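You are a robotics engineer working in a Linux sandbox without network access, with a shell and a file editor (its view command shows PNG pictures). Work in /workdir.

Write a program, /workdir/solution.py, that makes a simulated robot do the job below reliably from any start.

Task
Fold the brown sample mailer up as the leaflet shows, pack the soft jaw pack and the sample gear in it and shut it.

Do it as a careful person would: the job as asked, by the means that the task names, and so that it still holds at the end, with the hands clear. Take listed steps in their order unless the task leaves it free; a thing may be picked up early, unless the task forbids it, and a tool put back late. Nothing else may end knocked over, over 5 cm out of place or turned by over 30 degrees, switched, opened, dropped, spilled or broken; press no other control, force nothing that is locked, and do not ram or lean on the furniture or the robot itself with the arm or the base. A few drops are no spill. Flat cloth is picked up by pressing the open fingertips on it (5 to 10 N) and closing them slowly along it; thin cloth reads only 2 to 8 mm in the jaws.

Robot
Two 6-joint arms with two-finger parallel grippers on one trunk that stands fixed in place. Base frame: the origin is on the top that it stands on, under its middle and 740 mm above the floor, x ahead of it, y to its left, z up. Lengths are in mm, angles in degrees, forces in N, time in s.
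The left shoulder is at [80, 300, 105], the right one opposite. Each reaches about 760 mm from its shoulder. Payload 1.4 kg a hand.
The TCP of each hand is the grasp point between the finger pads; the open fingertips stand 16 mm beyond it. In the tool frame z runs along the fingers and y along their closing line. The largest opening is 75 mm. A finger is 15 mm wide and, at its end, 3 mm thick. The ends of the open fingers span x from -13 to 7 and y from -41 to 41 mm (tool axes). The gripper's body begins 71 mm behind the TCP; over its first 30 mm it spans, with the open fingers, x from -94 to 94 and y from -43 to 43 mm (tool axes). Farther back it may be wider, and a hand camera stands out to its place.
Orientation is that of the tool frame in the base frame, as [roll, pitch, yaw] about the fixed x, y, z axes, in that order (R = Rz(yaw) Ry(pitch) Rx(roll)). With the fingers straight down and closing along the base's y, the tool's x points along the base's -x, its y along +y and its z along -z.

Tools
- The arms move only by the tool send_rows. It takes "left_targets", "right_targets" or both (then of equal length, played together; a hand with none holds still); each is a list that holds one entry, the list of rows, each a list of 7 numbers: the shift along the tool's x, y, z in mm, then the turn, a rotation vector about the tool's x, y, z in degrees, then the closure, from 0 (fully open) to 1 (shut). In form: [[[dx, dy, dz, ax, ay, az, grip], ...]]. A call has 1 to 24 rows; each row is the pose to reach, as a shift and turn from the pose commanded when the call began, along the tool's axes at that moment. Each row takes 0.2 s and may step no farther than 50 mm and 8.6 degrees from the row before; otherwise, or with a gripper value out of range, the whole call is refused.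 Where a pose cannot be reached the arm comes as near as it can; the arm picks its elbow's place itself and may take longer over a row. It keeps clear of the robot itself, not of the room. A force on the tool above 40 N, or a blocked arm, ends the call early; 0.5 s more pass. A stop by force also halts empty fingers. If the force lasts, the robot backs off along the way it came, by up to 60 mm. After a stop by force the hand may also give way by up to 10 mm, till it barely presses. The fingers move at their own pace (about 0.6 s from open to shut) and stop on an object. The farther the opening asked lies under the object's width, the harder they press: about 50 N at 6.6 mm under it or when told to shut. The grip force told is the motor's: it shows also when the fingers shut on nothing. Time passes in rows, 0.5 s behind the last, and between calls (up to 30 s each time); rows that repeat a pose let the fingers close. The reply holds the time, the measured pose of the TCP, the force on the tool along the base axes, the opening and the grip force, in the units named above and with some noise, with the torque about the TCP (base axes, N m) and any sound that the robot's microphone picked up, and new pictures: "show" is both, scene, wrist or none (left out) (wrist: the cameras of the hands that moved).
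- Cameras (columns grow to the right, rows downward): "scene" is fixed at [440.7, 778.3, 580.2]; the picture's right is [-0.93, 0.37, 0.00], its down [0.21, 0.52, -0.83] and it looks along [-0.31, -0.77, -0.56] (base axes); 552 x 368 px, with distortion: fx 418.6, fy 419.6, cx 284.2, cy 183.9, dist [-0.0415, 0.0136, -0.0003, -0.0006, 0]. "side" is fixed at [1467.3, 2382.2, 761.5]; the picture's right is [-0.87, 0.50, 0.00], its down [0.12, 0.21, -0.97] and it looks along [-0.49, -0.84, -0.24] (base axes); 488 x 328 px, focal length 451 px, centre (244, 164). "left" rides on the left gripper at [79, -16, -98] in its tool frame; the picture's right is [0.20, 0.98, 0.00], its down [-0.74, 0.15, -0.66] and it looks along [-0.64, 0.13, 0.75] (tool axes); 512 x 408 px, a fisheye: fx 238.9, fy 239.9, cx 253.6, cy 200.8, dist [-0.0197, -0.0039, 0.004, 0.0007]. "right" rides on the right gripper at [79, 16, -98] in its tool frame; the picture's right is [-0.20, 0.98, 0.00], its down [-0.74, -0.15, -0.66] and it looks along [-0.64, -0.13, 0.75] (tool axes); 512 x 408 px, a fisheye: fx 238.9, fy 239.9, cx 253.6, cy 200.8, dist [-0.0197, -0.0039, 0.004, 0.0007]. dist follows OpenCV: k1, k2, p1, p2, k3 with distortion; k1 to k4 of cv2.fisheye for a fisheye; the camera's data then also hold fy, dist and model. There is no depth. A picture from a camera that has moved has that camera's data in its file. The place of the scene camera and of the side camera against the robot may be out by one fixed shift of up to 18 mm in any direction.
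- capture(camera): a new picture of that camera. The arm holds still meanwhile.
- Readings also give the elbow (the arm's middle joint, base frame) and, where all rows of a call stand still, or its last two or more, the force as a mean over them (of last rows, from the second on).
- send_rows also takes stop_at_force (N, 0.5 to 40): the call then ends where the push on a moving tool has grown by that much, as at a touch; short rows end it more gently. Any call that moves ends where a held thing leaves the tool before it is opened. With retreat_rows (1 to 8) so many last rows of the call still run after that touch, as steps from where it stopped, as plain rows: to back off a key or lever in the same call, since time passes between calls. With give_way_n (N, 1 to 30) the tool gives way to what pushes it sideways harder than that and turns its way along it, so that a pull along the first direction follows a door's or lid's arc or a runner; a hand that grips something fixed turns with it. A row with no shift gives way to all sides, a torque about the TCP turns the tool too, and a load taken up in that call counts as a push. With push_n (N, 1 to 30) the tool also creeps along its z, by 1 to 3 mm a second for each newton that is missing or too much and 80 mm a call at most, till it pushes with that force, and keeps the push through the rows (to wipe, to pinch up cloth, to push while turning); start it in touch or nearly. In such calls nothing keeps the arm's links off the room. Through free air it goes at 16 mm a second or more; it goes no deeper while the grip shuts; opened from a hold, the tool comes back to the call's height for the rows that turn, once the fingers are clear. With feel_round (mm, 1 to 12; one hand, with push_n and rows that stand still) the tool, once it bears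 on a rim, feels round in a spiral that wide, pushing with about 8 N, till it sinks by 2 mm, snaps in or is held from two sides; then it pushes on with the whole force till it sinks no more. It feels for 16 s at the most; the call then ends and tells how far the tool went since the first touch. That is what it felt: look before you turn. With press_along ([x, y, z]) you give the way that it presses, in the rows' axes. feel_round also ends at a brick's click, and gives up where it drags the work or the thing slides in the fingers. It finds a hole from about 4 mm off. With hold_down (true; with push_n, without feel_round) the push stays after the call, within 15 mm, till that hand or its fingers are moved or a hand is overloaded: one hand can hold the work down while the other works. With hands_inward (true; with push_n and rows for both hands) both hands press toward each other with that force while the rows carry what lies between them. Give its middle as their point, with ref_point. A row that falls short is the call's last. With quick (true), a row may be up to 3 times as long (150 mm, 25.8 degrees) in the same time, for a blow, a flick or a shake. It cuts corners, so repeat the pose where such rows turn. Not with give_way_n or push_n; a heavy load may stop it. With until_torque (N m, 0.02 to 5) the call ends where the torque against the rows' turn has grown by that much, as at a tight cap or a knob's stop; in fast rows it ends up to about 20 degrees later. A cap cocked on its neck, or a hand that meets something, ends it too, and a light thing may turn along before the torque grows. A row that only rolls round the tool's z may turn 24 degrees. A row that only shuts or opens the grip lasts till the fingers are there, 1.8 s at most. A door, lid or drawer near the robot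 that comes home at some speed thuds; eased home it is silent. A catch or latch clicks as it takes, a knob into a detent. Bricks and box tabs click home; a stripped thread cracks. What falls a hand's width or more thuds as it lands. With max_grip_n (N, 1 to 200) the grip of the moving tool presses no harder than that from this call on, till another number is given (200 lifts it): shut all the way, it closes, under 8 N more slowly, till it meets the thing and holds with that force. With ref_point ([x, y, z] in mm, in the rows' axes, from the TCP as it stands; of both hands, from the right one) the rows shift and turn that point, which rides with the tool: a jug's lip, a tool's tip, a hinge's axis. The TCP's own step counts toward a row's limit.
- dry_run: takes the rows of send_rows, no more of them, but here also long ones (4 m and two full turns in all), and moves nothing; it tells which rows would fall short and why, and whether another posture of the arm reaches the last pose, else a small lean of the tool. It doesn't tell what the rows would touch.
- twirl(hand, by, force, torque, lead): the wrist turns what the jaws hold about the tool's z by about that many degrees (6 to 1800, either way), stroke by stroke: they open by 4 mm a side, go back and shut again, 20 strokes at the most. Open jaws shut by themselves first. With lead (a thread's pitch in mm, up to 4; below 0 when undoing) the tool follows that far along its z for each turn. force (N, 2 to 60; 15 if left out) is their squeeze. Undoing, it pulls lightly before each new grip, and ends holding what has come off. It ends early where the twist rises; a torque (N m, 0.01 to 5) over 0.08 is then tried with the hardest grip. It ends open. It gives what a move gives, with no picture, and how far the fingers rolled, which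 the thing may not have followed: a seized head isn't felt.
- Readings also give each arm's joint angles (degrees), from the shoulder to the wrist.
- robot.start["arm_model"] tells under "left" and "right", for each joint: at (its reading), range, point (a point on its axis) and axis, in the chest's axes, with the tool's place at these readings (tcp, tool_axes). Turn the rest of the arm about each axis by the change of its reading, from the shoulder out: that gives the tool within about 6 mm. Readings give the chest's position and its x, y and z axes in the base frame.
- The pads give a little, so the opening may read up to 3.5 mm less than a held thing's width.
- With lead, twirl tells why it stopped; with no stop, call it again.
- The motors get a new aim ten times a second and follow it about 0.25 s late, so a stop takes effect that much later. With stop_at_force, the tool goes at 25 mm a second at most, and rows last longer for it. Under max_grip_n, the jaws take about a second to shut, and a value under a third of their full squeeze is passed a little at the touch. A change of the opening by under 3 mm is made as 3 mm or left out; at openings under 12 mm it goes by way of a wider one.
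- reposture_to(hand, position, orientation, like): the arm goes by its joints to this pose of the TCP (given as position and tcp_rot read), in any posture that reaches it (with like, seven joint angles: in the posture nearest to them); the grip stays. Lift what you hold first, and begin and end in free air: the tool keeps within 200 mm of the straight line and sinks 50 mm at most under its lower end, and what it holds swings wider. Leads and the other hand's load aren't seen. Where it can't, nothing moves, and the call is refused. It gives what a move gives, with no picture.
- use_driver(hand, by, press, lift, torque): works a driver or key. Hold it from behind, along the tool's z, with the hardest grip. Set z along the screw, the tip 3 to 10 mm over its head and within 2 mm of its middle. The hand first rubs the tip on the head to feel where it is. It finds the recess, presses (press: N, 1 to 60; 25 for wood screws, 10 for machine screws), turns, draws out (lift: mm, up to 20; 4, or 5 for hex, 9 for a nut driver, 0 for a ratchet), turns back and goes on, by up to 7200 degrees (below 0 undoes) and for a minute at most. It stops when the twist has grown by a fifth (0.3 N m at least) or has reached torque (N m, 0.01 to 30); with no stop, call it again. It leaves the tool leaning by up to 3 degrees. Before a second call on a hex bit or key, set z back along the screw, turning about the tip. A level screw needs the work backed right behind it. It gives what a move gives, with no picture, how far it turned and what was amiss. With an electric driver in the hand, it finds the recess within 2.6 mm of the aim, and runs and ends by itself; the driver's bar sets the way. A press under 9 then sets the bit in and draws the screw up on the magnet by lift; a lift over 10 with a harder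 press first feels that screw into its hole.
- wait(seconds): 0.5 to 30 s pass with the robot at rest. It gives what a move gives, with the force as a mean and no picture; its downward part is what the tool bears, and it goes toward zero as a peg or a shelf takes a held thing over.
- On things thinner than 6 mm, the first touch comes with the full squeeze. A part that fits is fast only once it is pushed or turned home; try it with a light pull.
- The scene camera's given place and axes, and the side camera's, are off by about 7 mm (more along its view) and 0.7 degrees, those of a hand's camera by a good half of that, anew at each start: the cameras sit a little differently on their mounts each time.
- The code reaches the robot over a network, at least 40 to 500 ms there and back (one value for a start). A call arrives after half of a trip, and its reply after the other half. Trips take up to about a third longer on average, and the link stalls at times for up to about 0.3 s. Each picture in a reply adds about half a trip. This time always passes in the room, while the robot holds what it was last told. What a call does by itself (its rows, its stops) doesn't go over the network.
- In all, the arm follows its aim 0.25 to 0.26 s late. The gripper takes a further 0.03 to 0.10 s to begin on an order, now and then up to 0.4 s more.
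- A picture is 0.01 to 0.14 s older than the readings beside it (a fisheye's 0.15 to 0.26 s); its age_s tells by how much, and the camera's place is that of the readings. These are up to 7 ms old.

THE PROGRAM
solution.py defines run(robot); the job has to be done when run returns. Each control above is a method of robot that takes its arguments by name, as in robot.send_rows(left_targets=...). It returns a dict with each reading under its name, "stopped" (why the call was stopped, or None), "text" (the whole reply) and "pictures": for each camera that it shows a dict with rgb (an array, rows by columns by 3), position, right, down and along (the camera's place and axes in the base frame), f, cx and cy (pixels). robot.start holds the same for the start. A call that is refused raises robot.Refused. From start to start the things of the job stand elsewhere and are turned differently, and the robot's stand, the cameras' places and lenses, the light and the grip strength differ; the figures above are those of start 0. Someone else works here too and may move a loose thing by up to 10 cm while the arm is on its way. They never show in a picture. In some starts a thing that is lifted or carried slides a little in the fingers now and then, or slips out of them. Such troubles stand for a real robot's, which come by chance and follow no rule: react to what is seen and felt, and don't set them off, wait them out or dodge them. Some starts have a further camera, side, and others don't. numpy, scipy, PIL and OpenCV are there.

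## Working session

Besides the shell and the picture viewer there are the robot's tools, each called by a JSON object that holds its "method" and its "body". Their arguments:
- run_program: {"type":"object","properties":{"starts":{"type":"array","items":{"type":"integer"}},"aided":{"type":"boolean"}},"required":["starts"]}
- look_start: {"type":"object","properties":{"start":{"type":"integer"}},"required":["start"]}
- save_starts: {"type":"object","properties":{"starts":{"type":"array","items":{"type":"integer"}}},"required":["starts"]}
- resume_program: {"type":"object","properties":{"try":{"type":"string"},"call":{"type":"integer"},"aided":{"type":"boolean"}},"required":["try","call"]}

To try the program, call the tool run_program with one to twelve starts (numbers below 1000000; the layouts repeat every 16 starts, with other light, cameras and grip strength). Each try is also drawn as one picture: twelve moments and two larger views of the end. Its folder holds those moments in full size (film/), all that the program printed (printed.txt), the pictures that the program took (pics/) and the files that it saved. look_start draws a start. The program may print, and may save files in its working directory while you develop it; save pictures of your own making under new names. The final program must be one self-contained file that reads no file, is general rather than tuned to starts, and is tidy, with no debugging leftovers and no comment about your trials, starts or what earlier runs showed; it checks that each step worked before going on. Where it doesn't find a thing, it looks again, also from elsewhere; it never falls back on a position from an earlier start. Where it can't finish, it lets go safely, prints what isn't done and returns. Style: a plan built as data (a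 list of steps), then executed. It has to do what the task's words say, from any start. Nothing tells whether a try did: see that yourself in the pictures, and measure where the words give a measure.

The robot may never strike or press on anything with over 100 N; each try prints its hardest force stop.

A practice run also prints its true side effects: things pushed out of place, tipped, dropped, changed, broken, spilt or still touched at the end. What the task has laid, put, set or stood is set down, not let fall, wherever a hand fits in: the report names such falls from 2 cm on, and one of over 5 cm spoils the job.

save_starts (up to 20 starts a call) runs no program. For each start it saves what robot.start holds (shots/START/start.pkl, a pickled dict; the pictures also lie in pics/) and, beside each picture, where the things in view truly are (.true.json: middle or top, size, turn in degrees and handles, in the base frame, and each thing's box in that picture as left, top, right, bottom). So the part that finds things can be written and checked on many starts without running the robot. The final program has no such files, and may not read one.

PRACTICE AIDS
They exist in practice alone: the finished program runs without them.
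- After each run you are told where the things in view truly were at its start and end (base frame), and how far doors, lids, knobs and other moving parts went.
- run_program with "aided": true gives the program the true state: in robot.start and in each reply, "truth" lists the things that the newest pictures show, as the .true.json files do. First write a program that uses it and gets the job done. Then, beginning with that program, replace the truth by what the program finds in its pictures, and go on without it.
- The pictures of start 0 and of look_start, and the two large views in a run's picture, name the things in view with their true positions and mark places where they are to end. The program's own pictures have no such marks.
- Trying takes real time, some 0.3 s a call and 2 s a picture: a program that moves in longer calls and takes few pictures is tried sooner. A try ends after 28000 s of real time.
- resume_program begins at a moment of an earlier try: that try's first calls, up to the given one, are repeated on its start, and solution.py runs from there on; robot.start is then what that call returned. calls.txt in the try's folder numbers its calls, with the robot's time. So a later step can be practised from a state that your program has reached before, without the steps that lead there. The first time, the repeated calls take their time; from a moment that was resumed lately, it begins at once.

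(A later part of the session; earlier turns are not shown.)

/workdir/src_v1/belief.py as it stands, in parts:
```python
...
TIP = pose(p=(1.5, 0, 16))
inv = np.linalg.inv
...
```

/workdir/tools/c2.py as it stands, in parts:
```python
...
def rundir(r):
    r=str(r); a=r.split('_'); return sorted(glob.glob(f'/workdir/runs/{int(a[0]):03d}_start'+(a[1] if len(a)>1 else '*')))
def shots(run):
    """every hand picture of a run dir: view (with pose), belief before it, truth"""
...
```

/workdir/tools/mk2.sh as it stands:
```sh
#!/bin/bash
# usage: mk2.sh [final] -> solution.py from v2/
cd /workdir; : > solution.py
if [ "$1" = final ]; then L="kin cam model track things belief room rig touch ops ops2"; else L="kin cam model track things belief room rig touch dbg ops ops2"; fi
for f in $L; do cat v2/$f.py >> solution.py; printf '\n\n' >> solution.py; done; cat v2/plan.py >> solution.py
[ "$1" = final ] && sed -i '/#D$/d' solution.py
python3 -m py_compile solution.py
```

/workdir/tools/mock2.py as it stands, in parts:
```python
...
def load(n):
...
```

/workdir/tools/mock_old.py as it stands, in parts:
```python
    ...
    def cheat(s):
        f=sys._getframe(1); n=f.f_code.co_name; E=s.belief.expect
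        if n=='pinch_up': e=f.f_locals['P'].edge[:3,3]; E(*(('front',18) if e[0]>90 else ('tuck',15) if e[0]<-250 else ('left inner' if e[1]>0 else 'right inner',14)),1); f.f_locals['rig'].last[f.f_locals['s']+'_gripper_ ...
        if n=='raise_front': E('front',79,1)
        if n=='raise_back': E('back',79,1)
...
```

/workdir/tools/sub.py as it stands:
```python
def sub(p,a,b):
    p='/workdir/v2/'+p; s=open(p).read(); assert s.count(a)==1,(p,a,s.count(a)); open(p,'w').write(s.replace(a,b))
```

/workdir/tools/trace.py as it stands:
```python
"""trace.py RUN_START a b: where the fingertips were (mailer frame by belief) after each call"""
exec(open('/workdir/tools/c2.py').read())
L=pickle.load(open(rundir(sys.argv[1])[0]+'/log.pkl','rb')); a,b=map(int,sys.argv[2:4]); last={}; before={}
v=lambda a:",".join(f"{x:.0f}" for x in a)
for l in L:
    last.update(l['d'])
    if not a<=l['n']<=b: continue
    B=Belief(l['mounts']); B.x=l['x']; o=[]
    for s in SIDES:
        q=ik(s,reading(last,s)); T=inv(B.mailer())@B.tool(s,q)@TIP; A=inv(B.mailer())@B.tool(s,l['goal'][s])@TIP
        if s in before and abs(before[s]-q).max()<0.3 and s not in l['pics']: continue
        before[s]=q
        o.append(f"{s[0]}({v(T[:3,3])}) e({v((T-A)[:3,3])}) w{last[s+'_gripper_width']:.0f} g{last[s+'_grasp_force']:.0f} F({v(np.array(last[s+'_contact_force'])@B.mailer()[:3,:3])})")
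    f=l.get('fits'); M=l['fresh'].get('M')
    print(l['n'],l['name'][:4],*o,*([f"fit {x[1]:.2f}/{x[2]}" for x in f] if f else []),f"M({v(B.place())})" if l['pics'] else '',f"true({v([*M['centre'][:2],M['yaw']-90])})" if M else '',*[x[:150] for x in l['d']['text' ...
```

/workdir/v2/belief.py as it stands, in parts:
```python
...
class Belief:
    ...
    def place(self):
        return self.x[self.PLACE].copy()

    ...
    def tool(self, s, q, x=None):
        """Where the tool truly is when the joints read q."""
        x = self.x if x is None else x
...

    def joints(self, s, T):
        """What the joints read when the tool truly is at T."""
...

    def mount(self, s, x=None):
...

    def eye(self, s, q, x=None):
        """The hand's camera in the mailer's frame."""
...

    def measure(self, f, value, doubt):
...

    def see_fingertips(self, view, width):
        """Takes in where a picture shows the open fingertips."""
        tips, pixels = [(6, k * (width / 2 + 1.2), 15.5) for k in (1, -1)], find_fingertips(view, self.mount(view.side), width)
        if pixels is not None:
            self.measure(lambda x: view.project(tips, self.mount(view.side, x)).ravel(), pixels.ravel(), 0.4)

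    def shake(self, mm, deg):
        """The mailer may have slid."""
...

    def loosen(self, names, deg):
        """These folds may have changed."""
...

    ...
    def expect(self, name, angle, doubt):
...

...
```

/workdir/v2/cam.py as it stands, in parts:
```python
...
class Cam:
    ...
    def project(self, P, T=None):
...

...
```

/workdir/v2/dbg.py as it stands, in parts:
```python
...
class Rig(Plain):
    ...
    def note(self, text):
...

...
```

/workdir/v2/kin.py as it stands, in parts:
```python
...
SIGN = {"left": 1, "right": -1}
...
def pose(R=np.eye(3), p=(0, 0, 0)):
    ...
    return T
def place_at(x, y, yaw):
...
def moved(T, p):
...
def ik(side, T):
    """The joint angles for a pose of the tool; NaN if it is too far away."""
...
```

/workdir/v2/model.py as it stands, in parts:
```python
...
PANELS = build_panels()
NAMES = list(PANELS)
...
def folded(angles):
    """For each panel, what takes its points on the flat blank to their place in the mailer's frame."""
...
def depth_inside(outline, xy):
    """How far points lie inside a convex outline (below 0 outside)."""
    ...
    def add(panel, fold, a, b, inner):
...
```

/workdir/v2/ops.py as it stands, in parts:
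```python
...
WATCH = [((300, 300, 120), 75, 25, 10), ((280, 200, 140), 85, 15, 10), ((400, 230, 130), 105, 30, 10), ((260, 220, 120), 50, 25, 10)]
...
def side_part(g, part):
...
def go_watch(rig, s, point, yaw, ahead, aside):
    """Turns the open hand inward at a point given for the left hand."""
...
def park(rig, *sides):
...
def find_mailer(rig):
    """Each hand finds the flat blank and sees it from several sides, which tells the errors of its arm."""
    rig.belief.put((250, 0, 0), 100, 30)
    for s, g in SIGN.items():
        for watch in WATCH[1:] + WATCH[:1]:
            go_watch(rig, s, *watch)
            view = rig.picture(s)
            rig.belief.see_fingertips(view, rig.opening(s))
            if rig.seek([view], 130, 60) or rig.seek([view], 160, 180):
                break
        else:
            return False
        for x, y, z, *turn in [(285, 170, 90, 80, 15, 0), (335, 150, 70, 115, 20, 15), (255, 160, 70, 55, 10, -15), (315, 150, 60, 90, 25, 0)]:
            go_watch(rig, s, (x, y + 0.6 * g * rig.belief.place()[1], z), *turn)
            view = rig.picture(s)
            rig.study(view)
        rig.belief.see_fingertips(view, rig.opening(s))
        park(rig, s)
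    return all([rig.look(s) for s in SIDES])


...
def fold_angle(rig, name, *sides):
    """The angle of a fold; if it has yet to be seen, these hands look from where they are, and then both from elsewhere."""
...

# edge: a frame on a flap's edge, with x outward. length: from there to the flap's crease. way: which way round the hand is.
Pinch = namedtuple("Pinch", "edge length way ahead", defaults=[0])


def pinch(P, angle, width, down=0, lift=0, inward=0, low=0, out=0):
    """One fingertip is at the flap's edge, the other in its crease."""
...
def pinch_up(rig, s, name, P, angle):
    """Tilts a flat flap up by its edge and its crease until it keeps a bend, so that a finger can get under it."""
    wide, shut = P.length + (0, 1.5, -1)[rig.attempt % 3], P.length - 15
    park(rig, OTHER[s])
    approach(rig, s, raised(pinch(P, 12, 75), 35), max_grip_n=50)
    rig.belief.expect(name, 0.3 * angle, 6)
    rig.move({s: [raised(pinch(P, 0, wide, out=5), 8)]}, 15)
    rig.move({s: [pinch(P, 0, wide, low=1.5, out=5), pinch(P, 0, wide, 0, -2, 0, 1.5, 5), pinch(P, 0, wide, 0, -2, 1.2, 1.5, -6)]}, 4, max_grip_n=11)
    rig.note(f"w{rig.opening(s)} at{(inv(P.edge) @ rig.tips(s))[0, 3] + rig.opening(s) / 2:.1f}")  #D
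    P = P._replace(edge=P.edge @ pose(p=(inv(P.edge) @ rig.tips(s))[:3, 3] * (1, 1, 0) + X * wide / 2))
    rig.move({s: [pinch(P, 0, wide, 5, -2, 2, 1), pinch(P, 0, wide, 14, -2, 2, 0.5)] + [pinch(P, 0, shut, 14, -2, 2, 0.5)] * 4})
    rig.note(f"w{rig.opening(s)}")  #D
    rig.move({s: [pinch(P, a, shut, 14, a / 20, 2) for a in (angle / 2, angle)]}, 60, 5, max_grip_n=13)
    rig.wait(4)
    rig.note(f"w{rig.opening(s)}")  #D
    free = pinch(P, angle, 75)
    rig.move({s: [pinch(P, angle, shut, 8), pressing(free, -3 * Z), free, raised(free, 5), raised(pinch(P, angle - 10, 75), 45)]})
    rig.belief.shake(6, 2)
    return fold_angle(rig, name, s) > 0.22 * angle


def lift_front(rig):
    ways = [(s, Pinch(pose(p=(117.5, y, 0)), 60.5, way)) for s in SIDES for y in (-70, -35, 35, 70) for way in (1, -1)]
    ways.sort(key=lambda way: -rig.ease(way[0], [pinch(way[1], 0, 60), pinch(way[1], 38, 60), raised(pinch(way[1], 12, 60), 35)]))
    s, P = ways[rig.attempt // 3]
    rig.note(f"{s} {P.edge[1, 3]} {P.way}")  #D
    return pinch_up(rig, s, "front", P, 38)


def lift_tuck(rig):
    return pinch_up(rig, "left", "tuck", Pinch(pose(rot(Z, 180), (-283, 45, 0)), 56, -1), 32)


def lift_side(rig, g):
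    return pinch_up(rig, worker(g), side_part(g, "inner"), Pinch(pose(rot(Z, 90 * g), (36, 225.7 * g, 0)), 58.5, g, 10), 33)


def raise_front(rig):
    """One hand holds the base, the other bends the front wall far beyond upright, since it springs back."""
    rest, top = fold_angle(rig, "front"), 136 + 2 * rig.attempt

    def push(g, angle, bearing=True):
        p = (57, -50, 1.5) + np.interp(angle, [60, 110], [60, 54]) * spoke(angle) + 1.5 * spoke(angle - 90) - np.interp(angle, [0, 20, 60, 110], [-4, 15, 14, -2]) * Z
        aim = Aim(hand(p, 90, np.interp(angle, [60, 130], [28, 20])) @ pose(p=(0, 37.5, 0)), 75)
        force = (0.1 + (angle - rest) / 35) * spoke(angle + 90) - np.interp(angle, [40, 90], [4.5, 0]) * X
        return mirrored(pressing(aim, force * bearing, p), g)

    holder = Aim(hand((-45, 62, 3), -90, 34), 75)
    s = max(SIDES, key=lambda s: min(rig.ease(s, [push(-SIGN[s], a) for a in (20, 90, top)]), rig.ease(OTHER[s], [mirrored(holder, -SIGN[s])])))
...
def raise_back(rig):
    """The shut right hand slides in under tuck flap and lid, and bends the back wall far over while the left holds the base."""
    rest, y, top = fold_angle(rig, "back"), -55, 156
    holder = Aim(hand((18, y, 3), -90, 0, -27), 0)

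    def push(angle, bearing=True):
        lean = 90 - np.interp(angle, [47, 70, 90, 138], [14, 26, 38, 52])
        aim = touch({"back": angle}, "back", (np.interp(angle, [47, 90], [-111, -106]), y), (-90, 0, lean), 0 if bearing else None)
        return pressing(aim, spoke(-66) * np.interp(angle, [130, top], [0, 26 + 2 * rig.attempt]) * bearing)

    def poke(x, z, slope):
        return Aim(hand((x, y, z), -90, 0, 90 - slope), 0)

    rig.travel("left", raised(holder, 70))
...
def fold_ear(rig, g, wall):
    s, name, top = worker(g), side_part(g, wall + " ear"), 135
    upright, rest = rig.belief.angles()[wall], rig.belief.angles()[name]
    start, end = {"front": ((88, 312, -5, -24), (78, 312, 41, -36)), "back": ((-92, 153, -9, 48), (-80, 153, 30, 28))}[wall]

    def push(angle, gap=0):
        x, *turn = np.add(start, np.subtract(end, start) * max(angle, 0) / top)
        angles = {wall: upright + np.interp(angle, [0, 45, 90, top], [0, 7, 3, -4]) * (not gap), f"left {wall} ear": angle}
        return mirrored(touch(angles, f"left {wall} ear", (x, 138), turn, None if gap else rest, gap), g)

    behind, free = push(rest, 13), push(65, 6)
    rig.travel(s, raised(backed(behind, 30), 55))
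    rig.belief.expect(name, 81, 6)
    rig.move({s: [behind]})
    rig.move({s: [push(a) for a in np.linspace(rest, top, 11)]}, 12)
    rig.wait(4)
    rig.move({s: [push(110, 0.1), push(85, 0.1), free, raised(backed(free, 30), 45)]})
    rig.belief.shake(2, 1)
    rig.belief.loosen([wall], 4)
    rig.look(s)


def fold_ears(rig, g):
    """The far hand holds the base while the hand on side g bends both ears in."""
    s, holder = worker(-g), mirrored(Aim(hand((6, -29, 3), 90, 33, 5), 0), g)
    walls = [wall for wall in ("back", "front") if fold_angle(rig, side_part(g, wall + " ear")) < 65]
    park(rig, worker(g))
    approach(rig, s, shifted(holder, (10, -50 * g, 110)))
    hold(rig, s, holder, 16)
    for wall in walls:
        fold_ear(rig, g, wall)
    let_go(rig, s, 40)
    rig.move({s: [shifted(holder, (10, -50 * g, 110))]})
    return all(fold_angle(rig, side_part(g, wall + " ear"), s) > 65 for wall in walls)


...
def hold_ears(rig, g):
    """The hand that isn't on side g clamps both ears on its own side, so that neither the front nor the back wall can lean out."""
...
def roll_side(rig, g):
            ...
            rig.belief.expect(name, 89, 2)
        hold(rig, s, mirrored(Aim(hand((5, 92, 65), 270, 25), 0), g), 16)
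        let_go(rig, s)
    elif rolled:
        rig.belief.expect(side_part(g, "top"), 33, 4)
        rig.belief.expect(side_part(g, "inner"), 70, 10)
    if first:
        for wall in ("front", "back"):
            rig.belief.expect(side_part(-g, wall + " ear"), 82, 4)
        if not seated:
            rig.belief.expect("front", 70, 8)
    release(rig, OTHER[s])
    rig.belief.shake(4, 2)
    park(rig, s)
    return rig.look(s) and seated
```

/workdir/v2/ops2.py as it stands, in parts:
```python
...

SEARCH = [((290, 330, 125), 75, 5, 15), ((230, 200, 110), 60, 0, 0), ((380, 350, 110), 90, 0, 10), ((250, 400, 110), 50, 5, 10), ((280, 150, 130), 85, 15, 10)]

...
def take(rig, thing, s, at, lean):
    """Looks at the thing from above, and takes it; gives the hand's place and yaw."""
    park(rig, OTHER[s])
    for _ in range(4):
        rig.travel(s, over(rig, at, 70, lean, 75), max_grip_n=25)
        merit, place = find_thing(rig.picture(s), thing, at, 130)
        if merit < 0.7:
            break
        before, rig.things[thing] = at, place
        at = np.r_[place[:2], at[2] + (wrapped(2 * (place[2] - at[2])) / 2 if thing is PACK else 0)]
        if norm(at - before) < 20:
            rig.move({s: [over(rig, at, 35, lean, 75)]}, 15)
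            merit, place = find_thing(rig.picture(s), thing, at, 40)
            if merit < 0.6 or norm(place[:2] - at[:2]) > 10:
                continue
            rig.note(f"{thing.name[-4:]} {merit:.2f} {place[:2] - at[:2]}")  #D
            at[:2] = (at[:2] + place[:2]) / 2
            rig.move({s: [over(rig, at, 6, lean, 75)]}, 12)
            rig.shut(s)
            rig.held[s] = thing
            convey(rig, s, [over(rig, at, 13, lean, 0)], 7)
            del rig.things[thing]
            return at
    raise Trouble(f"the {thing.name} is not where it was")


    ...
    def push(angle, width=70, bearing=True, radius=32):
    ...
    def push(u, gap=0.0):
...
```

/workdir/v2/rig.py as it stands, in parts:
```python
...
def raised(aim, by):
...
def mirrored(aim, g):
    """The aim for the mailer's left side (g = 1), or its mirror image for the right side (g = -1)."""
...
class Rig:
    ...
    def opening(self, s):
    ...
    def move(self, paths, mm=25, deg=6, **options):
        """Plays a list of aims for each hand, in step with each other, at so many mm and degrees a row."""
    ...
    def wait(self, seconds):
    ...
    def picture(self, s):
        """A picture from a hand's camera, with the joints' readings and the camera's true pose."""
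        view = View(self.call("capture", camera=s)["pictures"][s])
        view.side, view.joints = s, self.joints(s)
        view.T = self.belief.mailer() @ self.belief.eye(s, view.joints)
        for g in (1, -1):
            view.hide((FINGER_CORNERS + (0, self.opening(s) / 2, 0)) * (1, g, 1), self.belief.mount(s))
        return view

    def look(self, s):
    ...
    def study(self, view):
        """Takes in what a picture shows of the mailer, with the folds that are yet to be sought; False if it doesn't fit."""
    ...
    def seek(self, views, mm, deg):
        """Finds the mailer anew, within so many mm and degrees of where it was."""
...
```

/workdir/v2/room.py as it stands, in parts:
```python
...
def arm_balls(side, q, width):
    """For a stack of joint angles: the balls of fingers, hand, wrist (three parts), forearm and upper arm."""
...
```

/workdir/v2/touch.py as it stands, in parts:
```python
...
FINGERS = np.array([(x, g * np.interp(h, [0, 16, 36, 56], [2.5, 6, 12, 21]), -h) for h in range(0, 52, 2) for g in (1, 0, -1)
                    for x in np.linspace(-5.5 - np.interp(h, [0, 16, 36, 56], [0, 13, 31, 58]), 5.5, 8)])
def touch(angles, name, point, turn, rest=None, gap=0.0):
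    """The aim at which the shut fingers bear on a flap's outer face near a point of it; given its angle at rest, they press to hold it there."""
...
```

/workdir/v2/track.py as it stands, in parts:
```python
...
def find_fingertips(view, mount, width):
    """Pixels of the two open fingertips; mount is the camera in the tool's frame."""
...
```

```bash
cd /workdir && python3 tools/trace.py 69_5 56 74; cat > /tmp/ft.py <<'E'
exec(open('/workdir/tools/c2.py').read())
for r in sys.argv[1:]:
    for sh in shots(rundir(r)[0]):
        if sh['n']>26: break
        v,B=sh['make']()
        s=sh['s']; w=sh['l']['d'][s+'_gripper_width']
        px=find_fingertips(v,B.mount(s),w)
        tips=[(6,k*(w/2+1.2),15.5) for k in (1,-1)]
        print(r,sh['n'],s,None if px is None else (px-v.project(tips,B.mount(s))).ravel(),B.x[B.MOUNT[s]],B.x[B.JOINTS[s]],B.x[B.STAND[s]])
E
python3 /tmp/ft.py 69_5 69_0
```

```text
56 send l(163,186,121) e(1,-1,1) w75 g0 F(0,-1,-0) r(-61,-371,120) e(0,-0,0) w74 g0 F(-1,-0,-0)  
57 send l(88,33,43) e(1,-2,0) w75 g0 F(-1,-0,0)  
58 capt l(88,33,43) e(1,-2,0) w75 g0 F(-1,-0,0) fit 0.81/233 M(219,67,22) true(210,63,21)
59 send l(93,33,9) e(1,-2,-0) w61 g0 F(-0,-0,1)  
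60 send l(74,35,-2) e(-7,0,-3) w61 g0 F(2,-2,0)  
61 send l(74,34,-5) e(0,-1,-6) w57 g8 F(2,-1,11)  
62 send l(61,35,10) e(-8,-1,-11) w44 g0 F(2,-1,9)  
63 wait  
64 send l(71,36,62) e(-1,0,2) w75 g0 F(0,0,-2)  
65 capt l(71,36,62) e(-1,0,2) w75 g0 F(0,0,-2) fit 0.78/212 M(217,68,22) true(200,58,22)
66 send l(87,34,43) e(-0,-1,0) w75 g0 F(-0,0,-0)  
67 capt l(87,34,43) e(-0,-1,0) w75 g0 F(-0,0,-0) fit 0.84/259 M(203,65,23) true(200,58,22)
68 send l(93,33,9) e(1,-2,-0) w62 g0 F(-1,2,0)  
69 send l(74,35,-2) e(-7,0,-3) w62 g0 F(1,-1,-0)  
70 send l(75,35,-6) e(0,-0,-7) w51 g10 F(2,0,10)  
71 send l(63,36,10) e(-6,0,-11) w45 g0 F(3,1,10)  
72 wait  
73 send l(72,35,62) e(0,-0,1) w75 g0 F(-1,-2,-0)  
74 capt l(72,35,62) e(0,-0,1) w75 g0 F(-1,-2,-0) fit 0.89/195 M(204,64,23) true(185,48,24)
69_5 4 left [-5.8  1.3 -2.1  1.9] [0. 0. 0. 0. 0. 0.] [0. 0. 0. 0. 0. 0.] [ 0.   0.  -1.5  0.  -0.7  0. ]
69_5 6 left [0. 0. 0. 0.] [ 2.3 -0.5 -4.3 -0.1  0.1 -0.1] [-0.  -0.   0.1 -0.8 -1.   0. ] [-0.2  0.4 -1.9 -0.  -0.7  0. ]
69_5 8 left [-4.3 -9.   0.   0. ] [ 2.4 -0.4 -4.3 -0.   0.  -0.1] [-0.1  0.   0.1 -1.  -1.2 -0.3] [-0.2  0.4 -2.  -0.1 -0.6  0.1]
69_5 10 left [0. 0. 0. 0.] [ 2.2 -0.6 -4.5 -0.1  0.1 -0.1] [-0.1  0.1 -0.  -0.8 -1.3 -0.5] [-0.1  0.4 -2.5 -0.1 -0.6  0.1]
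69_5 12 left [-25.4   9.4   0.    0. ] [ 2.3 -0.8 -4.4 -0.2  0.1 -0.1] [-0.2  0.1 -0.  -0.8 -1.2 -0.5] [-0.1  0.4 -2.7 -0.1 -0.6  0.1]
69_5 15 right [ 3.2 -0.6  0.9 -0.1] [0. 0. 0. 0. 0. 0.] [0. 0. 0. 0. 0. 0.] [ 0.   0.  -1.5  0.  -0.7  0. ]
69_5 17 right [-0.1 -0.2 -0.1  0.2] [-1.1 -0.5  2.4 -0.2 -0.1  0.1] [ 0.  -0.1  0.1 -3.1 -1.1 -0.6] [-0.6 -1.  -2.2  0.1 -0.7 -0.1]
69_5 19 right [ 0.   0.  -0.1  0.2] [-1.  -0.6  2.4 -0.2 -0.1  0.1] [ 0.3 -0.   0.1 -3.4 -0.9 -0. ] [-0.8 -1.1 -2.1  0.1 -0.7 -0.1]
69_5 21 right [-0.1 -0.2 -0.2 -0.1] [-1.1 -0.6  2.5 -0.2 -0.1  0.1] [ 0.4  0.   0.2 -3.6 -0.7  0.5] [-1.  -1.1 -1.9  0.1 -0.6 -0.1]
69_5 23 right [-0.1 -0.2 -0.1  0.2] [-1.3 -0.7  2.5 -0.2  0.   0.1] [ 0.4  0.   0.1 -3.6 -0.6  0.4] [-1.  -1.1 -2.   0.1 -0.6 -0.1]
69_5 25 left [-29.9   4.4   0.8  -0.3] [  2.3   1.2 -16.2   0.5   1.9  -2.3] [ 0.2  0.2  0.9 -2.6 -1.4 -2. ] [-0.5  0.  -4.4 -0.1 -0.6  0. ]
69_5 26 right [0.1 0.6 0.  0. ] [-1.2 -0.5  2.6 -0.2 -0.   0.2] [ 0.5  0.1  0.1 -3.7 -0.6  0.7] [-0.9  0.2 -2.2  0.1 -0.6 -0. ]
69_0 4 left [-5.   0.6 -2.3  1.2] [0. 0. 0. 0. 0. 0.] [0. 0. 0. 0. 0. 0.] [ 0.   0.  -1.5  0.  -0.7  0. ]
69_0 6 left [ 0.  -0.6  0.   0. ] [ 2.1  0.2 -3.2  0.1  0.1 -0. ] [0.  0.3 0.5 1.2 0.7 0.1] [ 0.4 -0.5 -2.2  0.  -0.5 -0.1]
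69_0 8 left [-0.1 -0.2  0.   0. ] [ 1.9  0.1 -3.1  0.1  0.1 -0. ] [-0.1  0.1  0.4  1.3  0.7  0.2] [ 0.4 -0.6 -2.6 -0.  -0.6 -0.1]
69_0 10 left [ 0.  -0.6  0.2  0.1] [ 1.2 -0.2 -3.1 -0.   0.4  0.1] [-0.1  0.1  0.4  1.7  0.6  0.4] [ 0.5 -0.6 -2.9 -0.1 -0.6 -0.1]
69_0 12 left [-0.2 -0.4  0.   0. ] [ 1.4 -0.3 -3.  -0.1  0.3  0. ] [0.  0.1 0.3 1.7 0.6 0.4] [ 0.5 -0.5 -3.5 -0.1 -0.6 -0.1]
69_0 15 right [-7.4  1.5 -4.7  2.1] [0. 0. 0. 0. 0. 0.] [0. 0. 0. 0. 0. 0.] [ 0.   0.  -1.5  0.  -0.7  0. ]
69_0 17 right [-0.2  0.1  0.   0. ] [ 3.6 -0.6 -2.3  0.1  0.   0.2] [-0.1  0.3  0.6  0.   0.1  0.5] [ 0.4  0.4 -2.6  0.  -0.5  0. ]
69_0 19 right [ 0.   0.  -0.1  0.2] [ 3.6 -0.7 -2.3  0.   0.   0.2] [-0.2  0.2  0.7  0.2 -0.1 -0.3] [ 0.6  0.5 -2.5  0.  -0.5  0. ]
69_0 21 right [-0.3 -0.1 -0.1 -0.3] [ 3.5 -0.9 -2.2 -0.   0.   0.2] [-0.1  0.2  0.8  0.1  0.1  0.2] [ 0.5  0.4 -2.1  0.  -0.5  0.1]
69_0 23 right [-0.2  0.1  0.   0. ] [ 3.6 -1.  -2.1 -0.1  0.   0.2] [-0.1  0.2  0.8  0.2  0.1  0.1] [ 0.6  0.4 -2.3  0.  -0.6  0.1]
69_0 25 left [-30.    8.    0.1   0.3] [ 1.5 -0.2 -3.1 -0.1  0.3  0.1] [0.  0.1 0.3 1.7 0.7 0.3] [ 0.5 -0.6 -3.5 -0.1 -0.6 -0.1]
69_0 26 right [-0.5 -1.8  0.   0. ] [ 3.6 -1.  -2.2 -0.1  0.   0.2] [0.2 0.1 0.9 0.2 0.1 0.1] [-0.  -0.  -2.2  0.  -0.6  0. ]
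```

```bash
cd /workdir && python3 - <<'E'
exec(open('tools/sub.py').read())
# fingertips: median over the views
sub('belief.py','''    def see_fingertips(self, view, width):
        """Takes in where a picture shows the open fingertips."""
        tips, pixels = [(6, k * (width / 2 + 1.2), 15.5) for k in (1, -1)], find_fingertips(view, self.mount(view.side), width)
        if pixels is not None:
            self.measure(lambda x: view.project(tips, self.mount(view.side, x)).ravel(), pixels.ravel(), 0.4)
''','''    def see_fingertips(self, views):
        """Takes in where most pictures of one hand show its open fingertips; False if too few agree."""
        view, s = views[0], views[0].side
        tips = [(6, k * (view.opening / 2 + 1.2), 15.5) for k in (1, -1)]
        found = np.array([pixels for pixels in (find_fingertips(view, self.mount(s), view.opening) for view in views) if pixels is not None])
        if len(found) < 2:
            return False
        alike = norm(found[:, None] - found, axis=3) < 1.5
        if alike.sum(1).max(0).min() < 2:
            return False
        pixels = [found[alike[alike[..., k].sum(1).argmax(), :, k], k].mean(0) for k in (0, 1)]
        self.measure(lambda x: view.project(tips, self.mount(s, x)).ravel(), np.ravel(pixels), 0.3)
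        return True

    def feel_height(self, s, q, z):
        """Takes in that the fingertips bear on something of a known height."""
        self.measure(lambda x: (self.tool(s, q, x) @ TIP)[2, 3:], z, 1.0)
''')
sub('rig.py','view.side, view.joints = s, self.joints(s)','view.side, view.joints, view.opening = s, self.joints(s), self.opening(s)')
sub('ops.py','''    for s, g in SIGN.items():
        for watch in WATCH[1:] + WATCH[:1]:
            go_watch(rig, s, *watch)
            view = rig.picture(s)
            rig.belief.see_fingertips(view, rig.opening(s))
            if rig.seek([view], 130, 60) or rig.seek([view], 160, 180):
                break
        else:
            return False
        for x, y, z, *turn in [(285, 170, 90, 80, 15, 0), (335, 150, 70, 115, 20, 15), (255, 160, 70, 55, 10, -15), (315, 150, 60, 90, 25, 0)]:
            go_watch(rig, s, (x, y + 0.6 * g * rig.belief.place()[1], z), *turn)
            view = rig.picture(s)
            rig.study(view)
        rig.belief.see_fingertips(view, rig.opening(s))
        park(rig, s)
''','''    for s, g in SIGN.items():
        views = []
        for watch in WATCH[1:] + WATCH[:1]:
            go_watch(rig, s, *watch)
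            views.append(rig.picture(s))
            if rig.seek(views[-1:], 130, 60) or rig.seek(views[-1:], 160, 180):
                break
        else:
            return False
        for x, y, z, *turn in [(285, 170, 90, 80, 15, 0), (335, 150, 70, 115, 20, 15), (255, 160, 70, 55, 10, -15), (315, 150, 60, 90, 25, 0)]:
            go_watch(rig, s, (x, y + 0.6 * g * rig.belief.place()[1], z), *turn)
            views.append(rig.picture(s))
            rig.study(views[-1])
        park(rig, s)
        if not rig.belief.see_fingertips(views):
            return False
''')
# pinch
sub('ops.py','''# edge: a frame on a flap's edge, with x outward. length: from there to the flap's crease. way: which way round the hand is.
Pinch = namedtuple("Pinch", "edge length way ahead", defaults=[0])''','''# edge: a frame on a flap's edge, with x outward. length: from there to the flap's crease. way: which way round the hand is.
# shut: the opening to ask for, which squeezes the flap without letting the finger jump out of the crease.
Pinch = namedtuple("Pinch", "edge length shut way ahead", defaults=[0])''')
sub('ops.py','''    wide, shut = P.length + (0, 1.5, -1)[rig.attempt % 3], P.length - 15
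''','''    wide, shut = P.length + (0, 1.5, -1)[rig.attempt % 3], P.shut - rig.attempt % 2
    P = P._replace(ahead=P.ahead + (0, 6, -6)[rig.attempt % 3])
''')
sub('ops.py','''    rig.belief.expect(name, 0.3 * angle, 6)
    rig.move({s: [raised(pinch(P, 0, wide, out=5), 8)]}, 15)''','''    rig.move({s: [raised(pinch(P, 0, wide, out=5), 8)]}, 15)''')
sub('ops.py','''    rig.move({s: [pinch(P, 0, wide, 5, -2, 2, 1), pinch(P, 0, wide, 14, -2, 2, 0.5)] + [pinch(P, 0, shut, 14, -2, 2, 0.5)] * 4})
    rig.note(f"w{rig.opening(s)}")  #D
    rig.move({s: [pinch(P, a, shut, 14, a / 20, 2) for a in (angle / 2, angle)]}, 60, 5, max_grip_n=13)
    rig.wait(4)
    rig.note(f"w{rig.opening(s)}")  #D
''','''    rig.move({s: [pinch(P, 0, wide, 5, -2, 2, 1), pinch(P, 0, wide, 16, -2, 2.5, 0.5)] + [pinch(P, 0, shut, 16, -2, 2.5, 0.5)] * 4})
    rig.note(f"w{rig.opening(s)} z{rig.tips(s)[2, 3]:.1f}")  #D
    rig.belief.feel_height(s, rig.joints(s), 0)
    rig.move({s: [pinch(P, a, shut, 16, a / 20, 3) for a in (angle / 2, angle)]}, 60, 5, max_grip_n=13)
    rig.wait(4)
    rig.note(f"w{rig.opening(s)} g{rig.last[s + '_grasp_force']}")  #D
    held = rig.last[s + "_grasp_force"] > 3
''')
sub('ops.py','''    rig.belief.shake(6, 2)
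    return fold_angle(rig, name, s) > 0.22 * angle
''','''    rig.belief.shake(6, 2)
    rig.belief.expect(name, *((0.4 * angle, 2.5) if held else (3, 6)))
    return rig.look(s) and held or fold_angle(rig, name, s) > 0.3 * angle
''')
sub('ops.py','Pinch(pose(p=(117.5, y, 0)), 60.5, way)','Pinch(pose(p=(117.5, y, 0)), 60.5, 54.3, way)')
sub('ops.py','(-283, 45, 0)), 56, -1)','(-283, 45, 0)), 56, 47.3, -1)')
sub('ops.py','58.5, g, 10)','58.5, 52.5, g, 10)')
# ears
sub('ops.py','''side_part(g, wall + " ear"), 135''','''side_part(g, wall + " ear"), 147 + 2 * rig.attempt''')
sub('ops.py','''rig.belief.expect(name, 81, 6)''','''rig.belief.expect(name, 87, 6)''')
sub('ops.py','''push(65, 6)
''','''push(70, 6)
''')
sub('ops.py','''[push(110, 0.1), push(85, 0.1), free''','''[push(120, 0.1), push(90, 0.1), free''')
sub('ops.py','''    rig.belief.loosen([wall], 4)
    rig.look(s)
''','''    rig.belief.loosen([wall], 4)
    if wall == "back":
        rig.belief.expect(side_part(g, "wing"), -5, 8)
    rig.look(s)
''')
sub('ops.py','''if fold_angle(rig, side_part(g, wall + " ear")) < 65]''','''if fold_angle(rig, side_part(g, wall + " ear")) < 83]''')
sub('ops.py','''    return all(fold_angle(rig, side_part(g, wall + " ear"), s) > 65 for wall in walls)''','''    return all(fold_angle(rig, side_part(g, wall + " ear"), s) > 83 - 2 * rig.attempt for wall in walls)''')
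sub('ops.py','''rig.belief.expect(side_part(-g, wall + " ear"), 82, 4)''','''rig.belief.expect(side_part(-g, wall + " ear"), 87, 4)''')
sub('ops2.py','thing, at, 40)','thing, at, 130)')
sub('ops2.py','SEARCH = [((290, 330, 125), 75, 5, 15)','SEARCH = [((290, 365, 125), 75, 5, 15)')
E
cat tools/mocksum.sh tools/mockall.sh; cat tools/mock2.py | head -150
```

```text
#!/bin/bash
cd /workdir; tools/mk2.sh; LOUD=1 tools/mockall.sh; grep -E "^(Cou|Not|Trace|[A-Za-z]*Error)" /tmp/c.txt | cut -c1-150 | uniq | head -30; grep -c "folded, packed" /tmp/c.txt
grep -E "^   [a-z_<>]+:" /tmp/c.txt | sort | awk '{k=$1; if(!(k in c))e[k]=$0; c[k]++} END{for(k in c)print c[k],e[k]}' | sort -k2
#!/bin/bash
cd /workdir; export OMP_NUM_THREADS=1
python3 tools/mock2.py 0 1 2 3 4 5 6 7 > /tmp/a.txt 2>&1 &
python3 tools/mock2.py 8 9 10 11 12 13 14 15 > /tmp/b.txt 2>&1; wait; cat /tmp/a.txt /tmp/b.txt > /tmp/c.txt
"""Kinematic mock for v2: no vision; beliefs are taken as true. usage: mock2.py start..."""
import sys,os,pickle,json,time,numpy as np
from scipy.spatial.transform import Rotation as Rot
def load(n):
    G={'__name__':'sol'}; exec(open('/workdir/solution.py').read(),G); pose=G['pose']
    class Mock:
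        class Refused(Exception): pass
        def __init__(s,n):
            s.start=pickle.load(open(f'/workdir/shots/{n}/start.pkl','rb'))
            T={t['name']:t for c in ('scene','left','right','side') if os.path.exists(f'/workdir/shots/{n}/pics/000_{c}.true.json') for t in json.load(open(f'/workdir/shots/{n}/pics/000_{c}.true.json'))['things']}
            s.truth=T
            s.T={h:pose(Rot.from_euler('xyz',s.start[h+'_tcp_rot'],degrees=True).as_matrix(),s.start[h+'_position']) for h in G['SIDES']}; s.g={h:0 for h in s.T}; s.t=0; s.n=0
        def rep(s):
            s.n+=1; d=dict(s.start); d['time']=round(s.t,1); d['text']='heard: click'*0; d['stopped']=None; d['pictures']={}
            for h in s.T:
                d[h+'_position']=list(s.T[h][:3,3]); d[h+'_tcp_rot']=list(Rot.from_matrix(s.T[h][:3,:3]).as_euler('xyz',degrees=True)); d[h+'_gripper_width']=75*(1-s.g[h]); d[h+'_grasp_force']=20
            return d
        def reposture_to(s,**k): return s.rep()
        def send_rows(s,left_targets=None,right_targets=None,**k):
            for h,r in (('left',left_targets),('right',right_targets)):
                if r: n=len(r[0]); r=r[0][-1]; s.T[h]=G['nudge'](s.T[h],np.array(r)); s.g[h]=r[6]
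            s.t+=.5+.2*n; return s.rep()
        def capture(s,camera): d=s.rep(); d['pictures']={camera:s.start['pictures'][camera]}; return d
        def wait(s,seconds): s.t+=seconds; return s.rep()
    m=Mock(n); R=G['Rig']; t=m.truth['brown sample mailer']; place=(*t['centre'][:2],t['yaw']-90); first=[1]
    def study(self,view):
        for k in self.belief.unsure(): self.belief.expect(k,self.belief.angles()[k],1)
        return True
    def seek(self,*a):
        if first: self.belief.put(place,1,1); first.pop()
        return study(self,None)
    R.study,R.seek=study,seek; G['Belief'].see_fingertips=lambda *a:None; R.save=lambda s:None
    route=G['Room'].route; m.slow=[]
    def timed(self,qa,qb,w):
        t0=time.time(); f=sys._getframe(2); where=f'{f.f_back.f_code.co_name}>{f.f_code.co_name}:{f.f_lineno}'
        q,ws=route(self,qa,qb,w); g=self.gaps(q,ws).min(1); dt=time.time()-t0
        if dt>0.5 or g.min()<9: print(f'   route {where} {self.side} {dt:.1f}s n={len(q)} gap {g[0]:.0f}/{g.min():.0f}/{g[-1]:.0f}')
        return q,ws
    G['Room'].route=timed
    return G,m
if __name__=='__main__':
    os.chdir('/tmp')
    for n in map(int,sys.argv[1:]):
        G,m=load(n); G['TRUE'].update({k:v for k,v in m.truth.items() if 'mailer' not in k}); t0=time.time()
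        if os.environ.get('QUIET'): G['print']=lambda *a,**k:None
        if os.path.exists('/workdir/tools/mockhook.py'): exec(open('/workdir/tools/mockhook.py').read())
        G['run'](m); print('mock',n,'done',m.n,'calls',round(m.t),'s; real',round(time.time()-t0))
```

```bash
cd /workdir && cat tools/mockhook.py; sed -i "s/G\['Belief'\].see_fingertips=lambda \*a:None/G['Belief'].see_fingertips=lambda *a:True; G['Belief'].feel_height=lambda *a:None/" tools/mock2.py; tools/mocksum.sh
```

```text
def hook(G,m):
    R=G['Rig']; truth={t:np.array([*m.truth[t.name]['centre'][:2],m.truth[t.name]['yaw']]) for t in (G['PACK'],G['GEAR'])}
    G['find_thing']=lambda view,t,about,reach,floor=0:((0.95,truth[t].copy()) if abs(truth[t][:2]-about[:2]).max()<reach else (0,None))
    G['litter']=lambda v,s,*a:np.zeros(len(s)); G['grip_card']=lambda rig,s,a,w:(rig.move({s:[a]}),rig.shut(s)); R.spy=lambda *a:None; R.save=lambda *a:None
    G['convey']=lambda rig,s,aims,mm:rig.move({s:aims},mm)
    put=G['put_down']
    def put_down(rig,s,aim,*a):
        T=rig.belief.mailer()@aim.T; truth[rig.held[s]]=np.r_[T[:2,3],0]; put(rig,s,aim,*a)
    G['put_down']=put_down
    move,command=R.move,R.command; Q={}
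    def cmd(self,s,q,load): Q.setdefault(s,[]).append(q); return command(self,s,q,load)
    def mv(self,paths,*a,**k):
        Q.clear(); w=dict(self.width); move(self,paths,*a,**k); f=sys._getframe(1); out={}
        if k.get('max_grip_n')==8: m.k=getattr(m,'k',0)+1; self.clicks+=m.k>1
        for s,q in Q.items():
            q=np.array(q); lim=np.minimum(q-G['LO'],G['HI']-q).min(0)
            if lim.min()<7: out[f'{s[0]}q{lim.argmin()+1}']=round(lim.min())
            o=G['OTHER'][s]; balls=[p[0] for p in G['arm_balls'](o,[self.goal[o]],self.width[o])]
            balls+=[(x,y,0,t.size[1]/2) for t,(x,y,_) in self.things.items() if f.f_code.co_name not in('take','convey','<lambda>','put_down')]
            g=G['Room'](s,balls).gaps(q,self.width[s]); nf=2*len(G['FINGER_BALLS'])
            if g[:,nf:].min()<5: out[s[0]+'body']=(round(g[:,nf:].min()),int(g[:,nf:].min(0).argmin()))
        if out and not os.environ.get('NOMARGIN'): print(f'   {f.f_back.f_code.co_name}>{f.f_code.co_name}:{f.f_lineno} {out}')
    R.move,R.command=mv,cmd
    if not os.environ.get('LOUD'): G['print']=lambda *a,**k:print(*a) if a and str(a[0])[:3] in('Cou','Not','  f') else None
hook(G,m)
def hook2(G,m):
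    hs=G['hold_side']
    def hold_side(rig,g):
        try: hs(rig,g)
        except G['Trouble'] as t:
            if 'slid' not in str(t): raise
    G['hold_side']=hold_side
hook2(G,m)
16
32    approach>travel:814 {'lq4': 6}
16    bring>carry:1179 {'lq6': 7}
16    bring>carry:1183 {'lq6': 6}
23    carry_out>roll_side:1422 {'lbody': (-1, 10)}
16    carry_out>roll_side:1423 {'lbody': (1, 10)}
18    go_watch>travel:814 {'lq4': 4}
16    lift_tuck>pinch_up:1219 {'lq4': 6}
```

```bash
cd /workdir && cat > /tmp/ear.py <<'E'
exec(open('/workdir/tools/c2.py').read())
M=place_at(285,0,180)
def gaps(s,aim,angles,skip):
    q=ik(s,M@aim.T@inv(TIP))[None]
    parts=arm_balls(s,q,aim.width); out={}
    F=folded(angles)
    fing=moved(aim.T,FINGERS)
    for n in NAMES:
        if n in skip or abs(F[n]-np.eye(4)).max()<3: continue
        p=moved(inv(F[n]),fing); g=(np.hypot(p[:,2]-1.5,np.minimum(depth_inside(PANELS[n][3],p[:,:2]),0))-1.5).min()
        b=np.concatenate(parts[1:-1],1)[0]; p=moved(inv(M@F[n]),b[:,:3]); g2=(np.hypot(p[:,2]-1.5,np.minimum(depth_inside(PANELS[n][3],p[:,:2]),0))-1.5-b[:,3]).min()
        if min(g,g2)<12: out[n]=(round(g),round(g2))
    return out, q[0].round(), round(fing[:,2].min())
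for g in (1,-1):
  s='right' if g>0 else 'left'; sp='left' if g>0 else 'right'
  for wall,upright in (('back',80),('front',74)):
    start, end = {"front": ((88, 312, -5, -24), (78, 312, 41, -36)), "back": ((-92, 153, -9, 48), (-80, 153, 30, 28))}[wall]
    for top in (135,147):
      for angle in (-35*(wall=='back'),0,45,90,120,top):
        x,*turn=np.add(start,np.subtract(end,start)*max(angle,0)/top)
        w=upright+np.interp(angle,[0,45,90,top],[0,7,3,-4])
        aim=mirrored(touch({wall:w,f'left {wall} ear':angle},f'left {wall} ear',(x,138),turn,0),g)
        A={'front':74,'back':80,'lid':-22,'tuck':13,'left inner':13,'right inner':13,f'{sp} back ear':88,wall:w,f'{sp} {wall} ear':angle}
        if g>0 or angle==top: print(g,wall,top,angle,aim.T[:3,3].round(),aim.load[0].round(1),*gaps(s,aim,A,[f'{sp} {wall} ear']))
E
python3 /tmp/ear.py
```

```text
1 back 135 -35 [-107.  116.   28.] [-0.5 -0.4 -0.1] {'left wing': (20, 11)} [  6.  19. 119.  20.  46.  38.] 26
1 back 135 0 [-74. 138.  34.] [0. 0. 0.] {} [  3.  12. 126.  23.  44.  34.] 32
1 back 135 45 [-34. 131.  34.] [ 0.4 -0.4  0. ] {} [ 11.  -8. 143.  13.  62.  48.] 32
1 back 135 90 [-18. 102.  34.] [ 0. -1.  0.] {} [ 30. -17. 147.  12.  87.  63.] 31
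1 back 135 120 [-23.  78.  33.] [-0.6 -1.  -0.1] {} [ 42. -13. 142.  14. 104.  72.] 30
1 back 135 135 [-31.  67.  32.] [-0.9 -0.9 -0.2] {} [ 47.  -8. 139.  15. 111.  74.] 28
1 back 147 -35 [-107.  116.   28.] [-0.5 -0.4 -0.1] {'left wing': (20, 11)} [  6.  19. 119.  20.  46.  38.] 26
1 back 147 0 [-74. 138.  34.] [0. 0. 0.] {} [  3.  12. 126.  23.  44.  34.] 32
1 back 147 45 [-34. 131.  34.] [ 0.4 -0.4  0. ] {} [ 10.  -7. 143.  14.  60.  47.] 32
1 back 147 90 [-18. 101.  34.] [ 0. -1.  0.] {} [ 28. -16. 147.  12.  84.  62.] 32
1 back 147 120 [-23.  77.  34.] [-0.6 -1.  -0.1] {} [ 40. -13. 143.  13. 100.  70.] 30
1 back 147 147 [-37.  61.  30.] [-1.4 -0.9 -0.3] {} [ 47.  -6. 138.  14. 111.  74.] 27
1 front 135 0 [ 73. 138.  29.] [0. 0. 0.] {} [ 70. -26. 148.  38. 106. -63.] 28
1 front 135 0 [ 73. 138.  29.] [0. 0. 0.] {} [ 70. -26. 148.  38. 106. -63.] 28
1 front 135 45 [ 34. 128.  33.] [-0.4 -0.4  0.1] {} [ 46. -29. 149.  31.  82. -86.] 31
1 front 135 90 [ 21. 101.  35.] [-0.  -1.1  0. ] {} [ 34. -22. 148.  26.  60. -98.] 32
1 front 135 120 [26. 78. 35.] [ 0.6 -1.1 -0.2] {} [  31.  -17.  148.   22.   48. -102.] 31
1 front 135 135 [32. 68. 33.] [ 1.1 -1.1 -0.4] {} [  30.  -15.  148.   20.   43. -104.] 29
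1 front 147 0 [ 73. 138.  29.] [0. 0. 0.] {} [ 70. -26. 148.  38. 106. -63.] 28
1 front 147 0 [ 73. 138.  29.] [0. 0. 0.] {} [ 70. -26. 148.  38. 106. -63.] 28
1 front 147 45 [ 34. 128.  33.] [-0.5 -0.5  0.1] {} [ 47. -28. 149.  31.  83. -85.] 31
1 front 147 90 [ 21. 101.  35.] [-0.  -1.1  0. ] {} [ 36. -23. 147.  26.  64. -95.] 32
1 front 147 120 [25. 78. 35.] [ 0.6 -1.1 -0.2] {} [ 34. -19. 148.  22.  53. -99.] 31
1 front 147 147 [38. 62. 31.] [ 1.3 -0.9 -0.5] {'front': (9, 26)} [  32.  -15.  150.   17.   44. -101.] 27
-1 back 135 135 [-31. -67.  32.] [-0.9  0.9 -0.2] {} [ 47.  -8. 139.  15. 111.  74.] 28
-1 back 147 147 [-37. -61.  30.] [-1.4  0.9 -0.3] {} [ 47.  -6. 138.  14. 111.  74.] 27
-1 front 135 135 [ 32. -68.  33.] [ 1.1  1.1 -0.4] {} [  30.  -15.  148.   20.   43. -104.] 29
-1 front 147 147 [ 38. -62.  31.] [ 1.3  0.9 -0.5] {'front': (9, 26)} [  32.  -15.  150.   17.   44. -101.] 27
```

```bash
cd /workdir && python3 - <<'E'
exec(open('tools/sub.py').read())
sub('ops.py','''    rest, top = fold_angle(rig, "front"), 136 + 2 * rig.attempt
''','''    if fold_angle(rig, "front") < 8 and not lift_front(rig):
        return False
    rest, top = fold_angle(rig, "front"), 136 + 2 * rig.attempt
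''')
sub('ops.py','''    rest, y, top = fold_angle(rig, "back"), -55, 156
''','''    rest, y, top = fold_angle(rig, "back"), -55, 156
    if rig.attempt and rest < 8 and fold_angle(rig, "tuck") < 8 and not lift_tuck(rig):
        return False
''')
sub('ops.py','''    park(rig, s)
    if first:
        hold_ears(rig, g)''','''    if max(fold_angle(rig, side_part(g, part)) for part in ("outer", "top", "inner")) < 7 and not lift_side(rig, g):
        return False
    park(rig, s)
    if first:
        hold_ears(rig, g)''')
E
tools/mocksum.sh; ls resume.txt stop.txt probe.py impatient
```

```text
16
32    approach>travel:814 {'lq4': 6}
16    bring>carry:1179 {'lq6': 7}
16    bring>carry:1183 {'lq6': 6}
23    carry_out>roll_side:1428 {'lbody': (-1, 10)}
16    carry_out>roll_side:1429 {'lbody': (1, 10)}
18    go_watch>travel:814 {'lq4': 4}
16    lift_tuck>pinch_up:1219 {'lq4': 6}
impatient
ls: cannot access 'resume.txt': No such file or directory
ls: cannot access 'stop.txt': No such file or directory
ls: cannot access 'probe.py': No such file or directory
```

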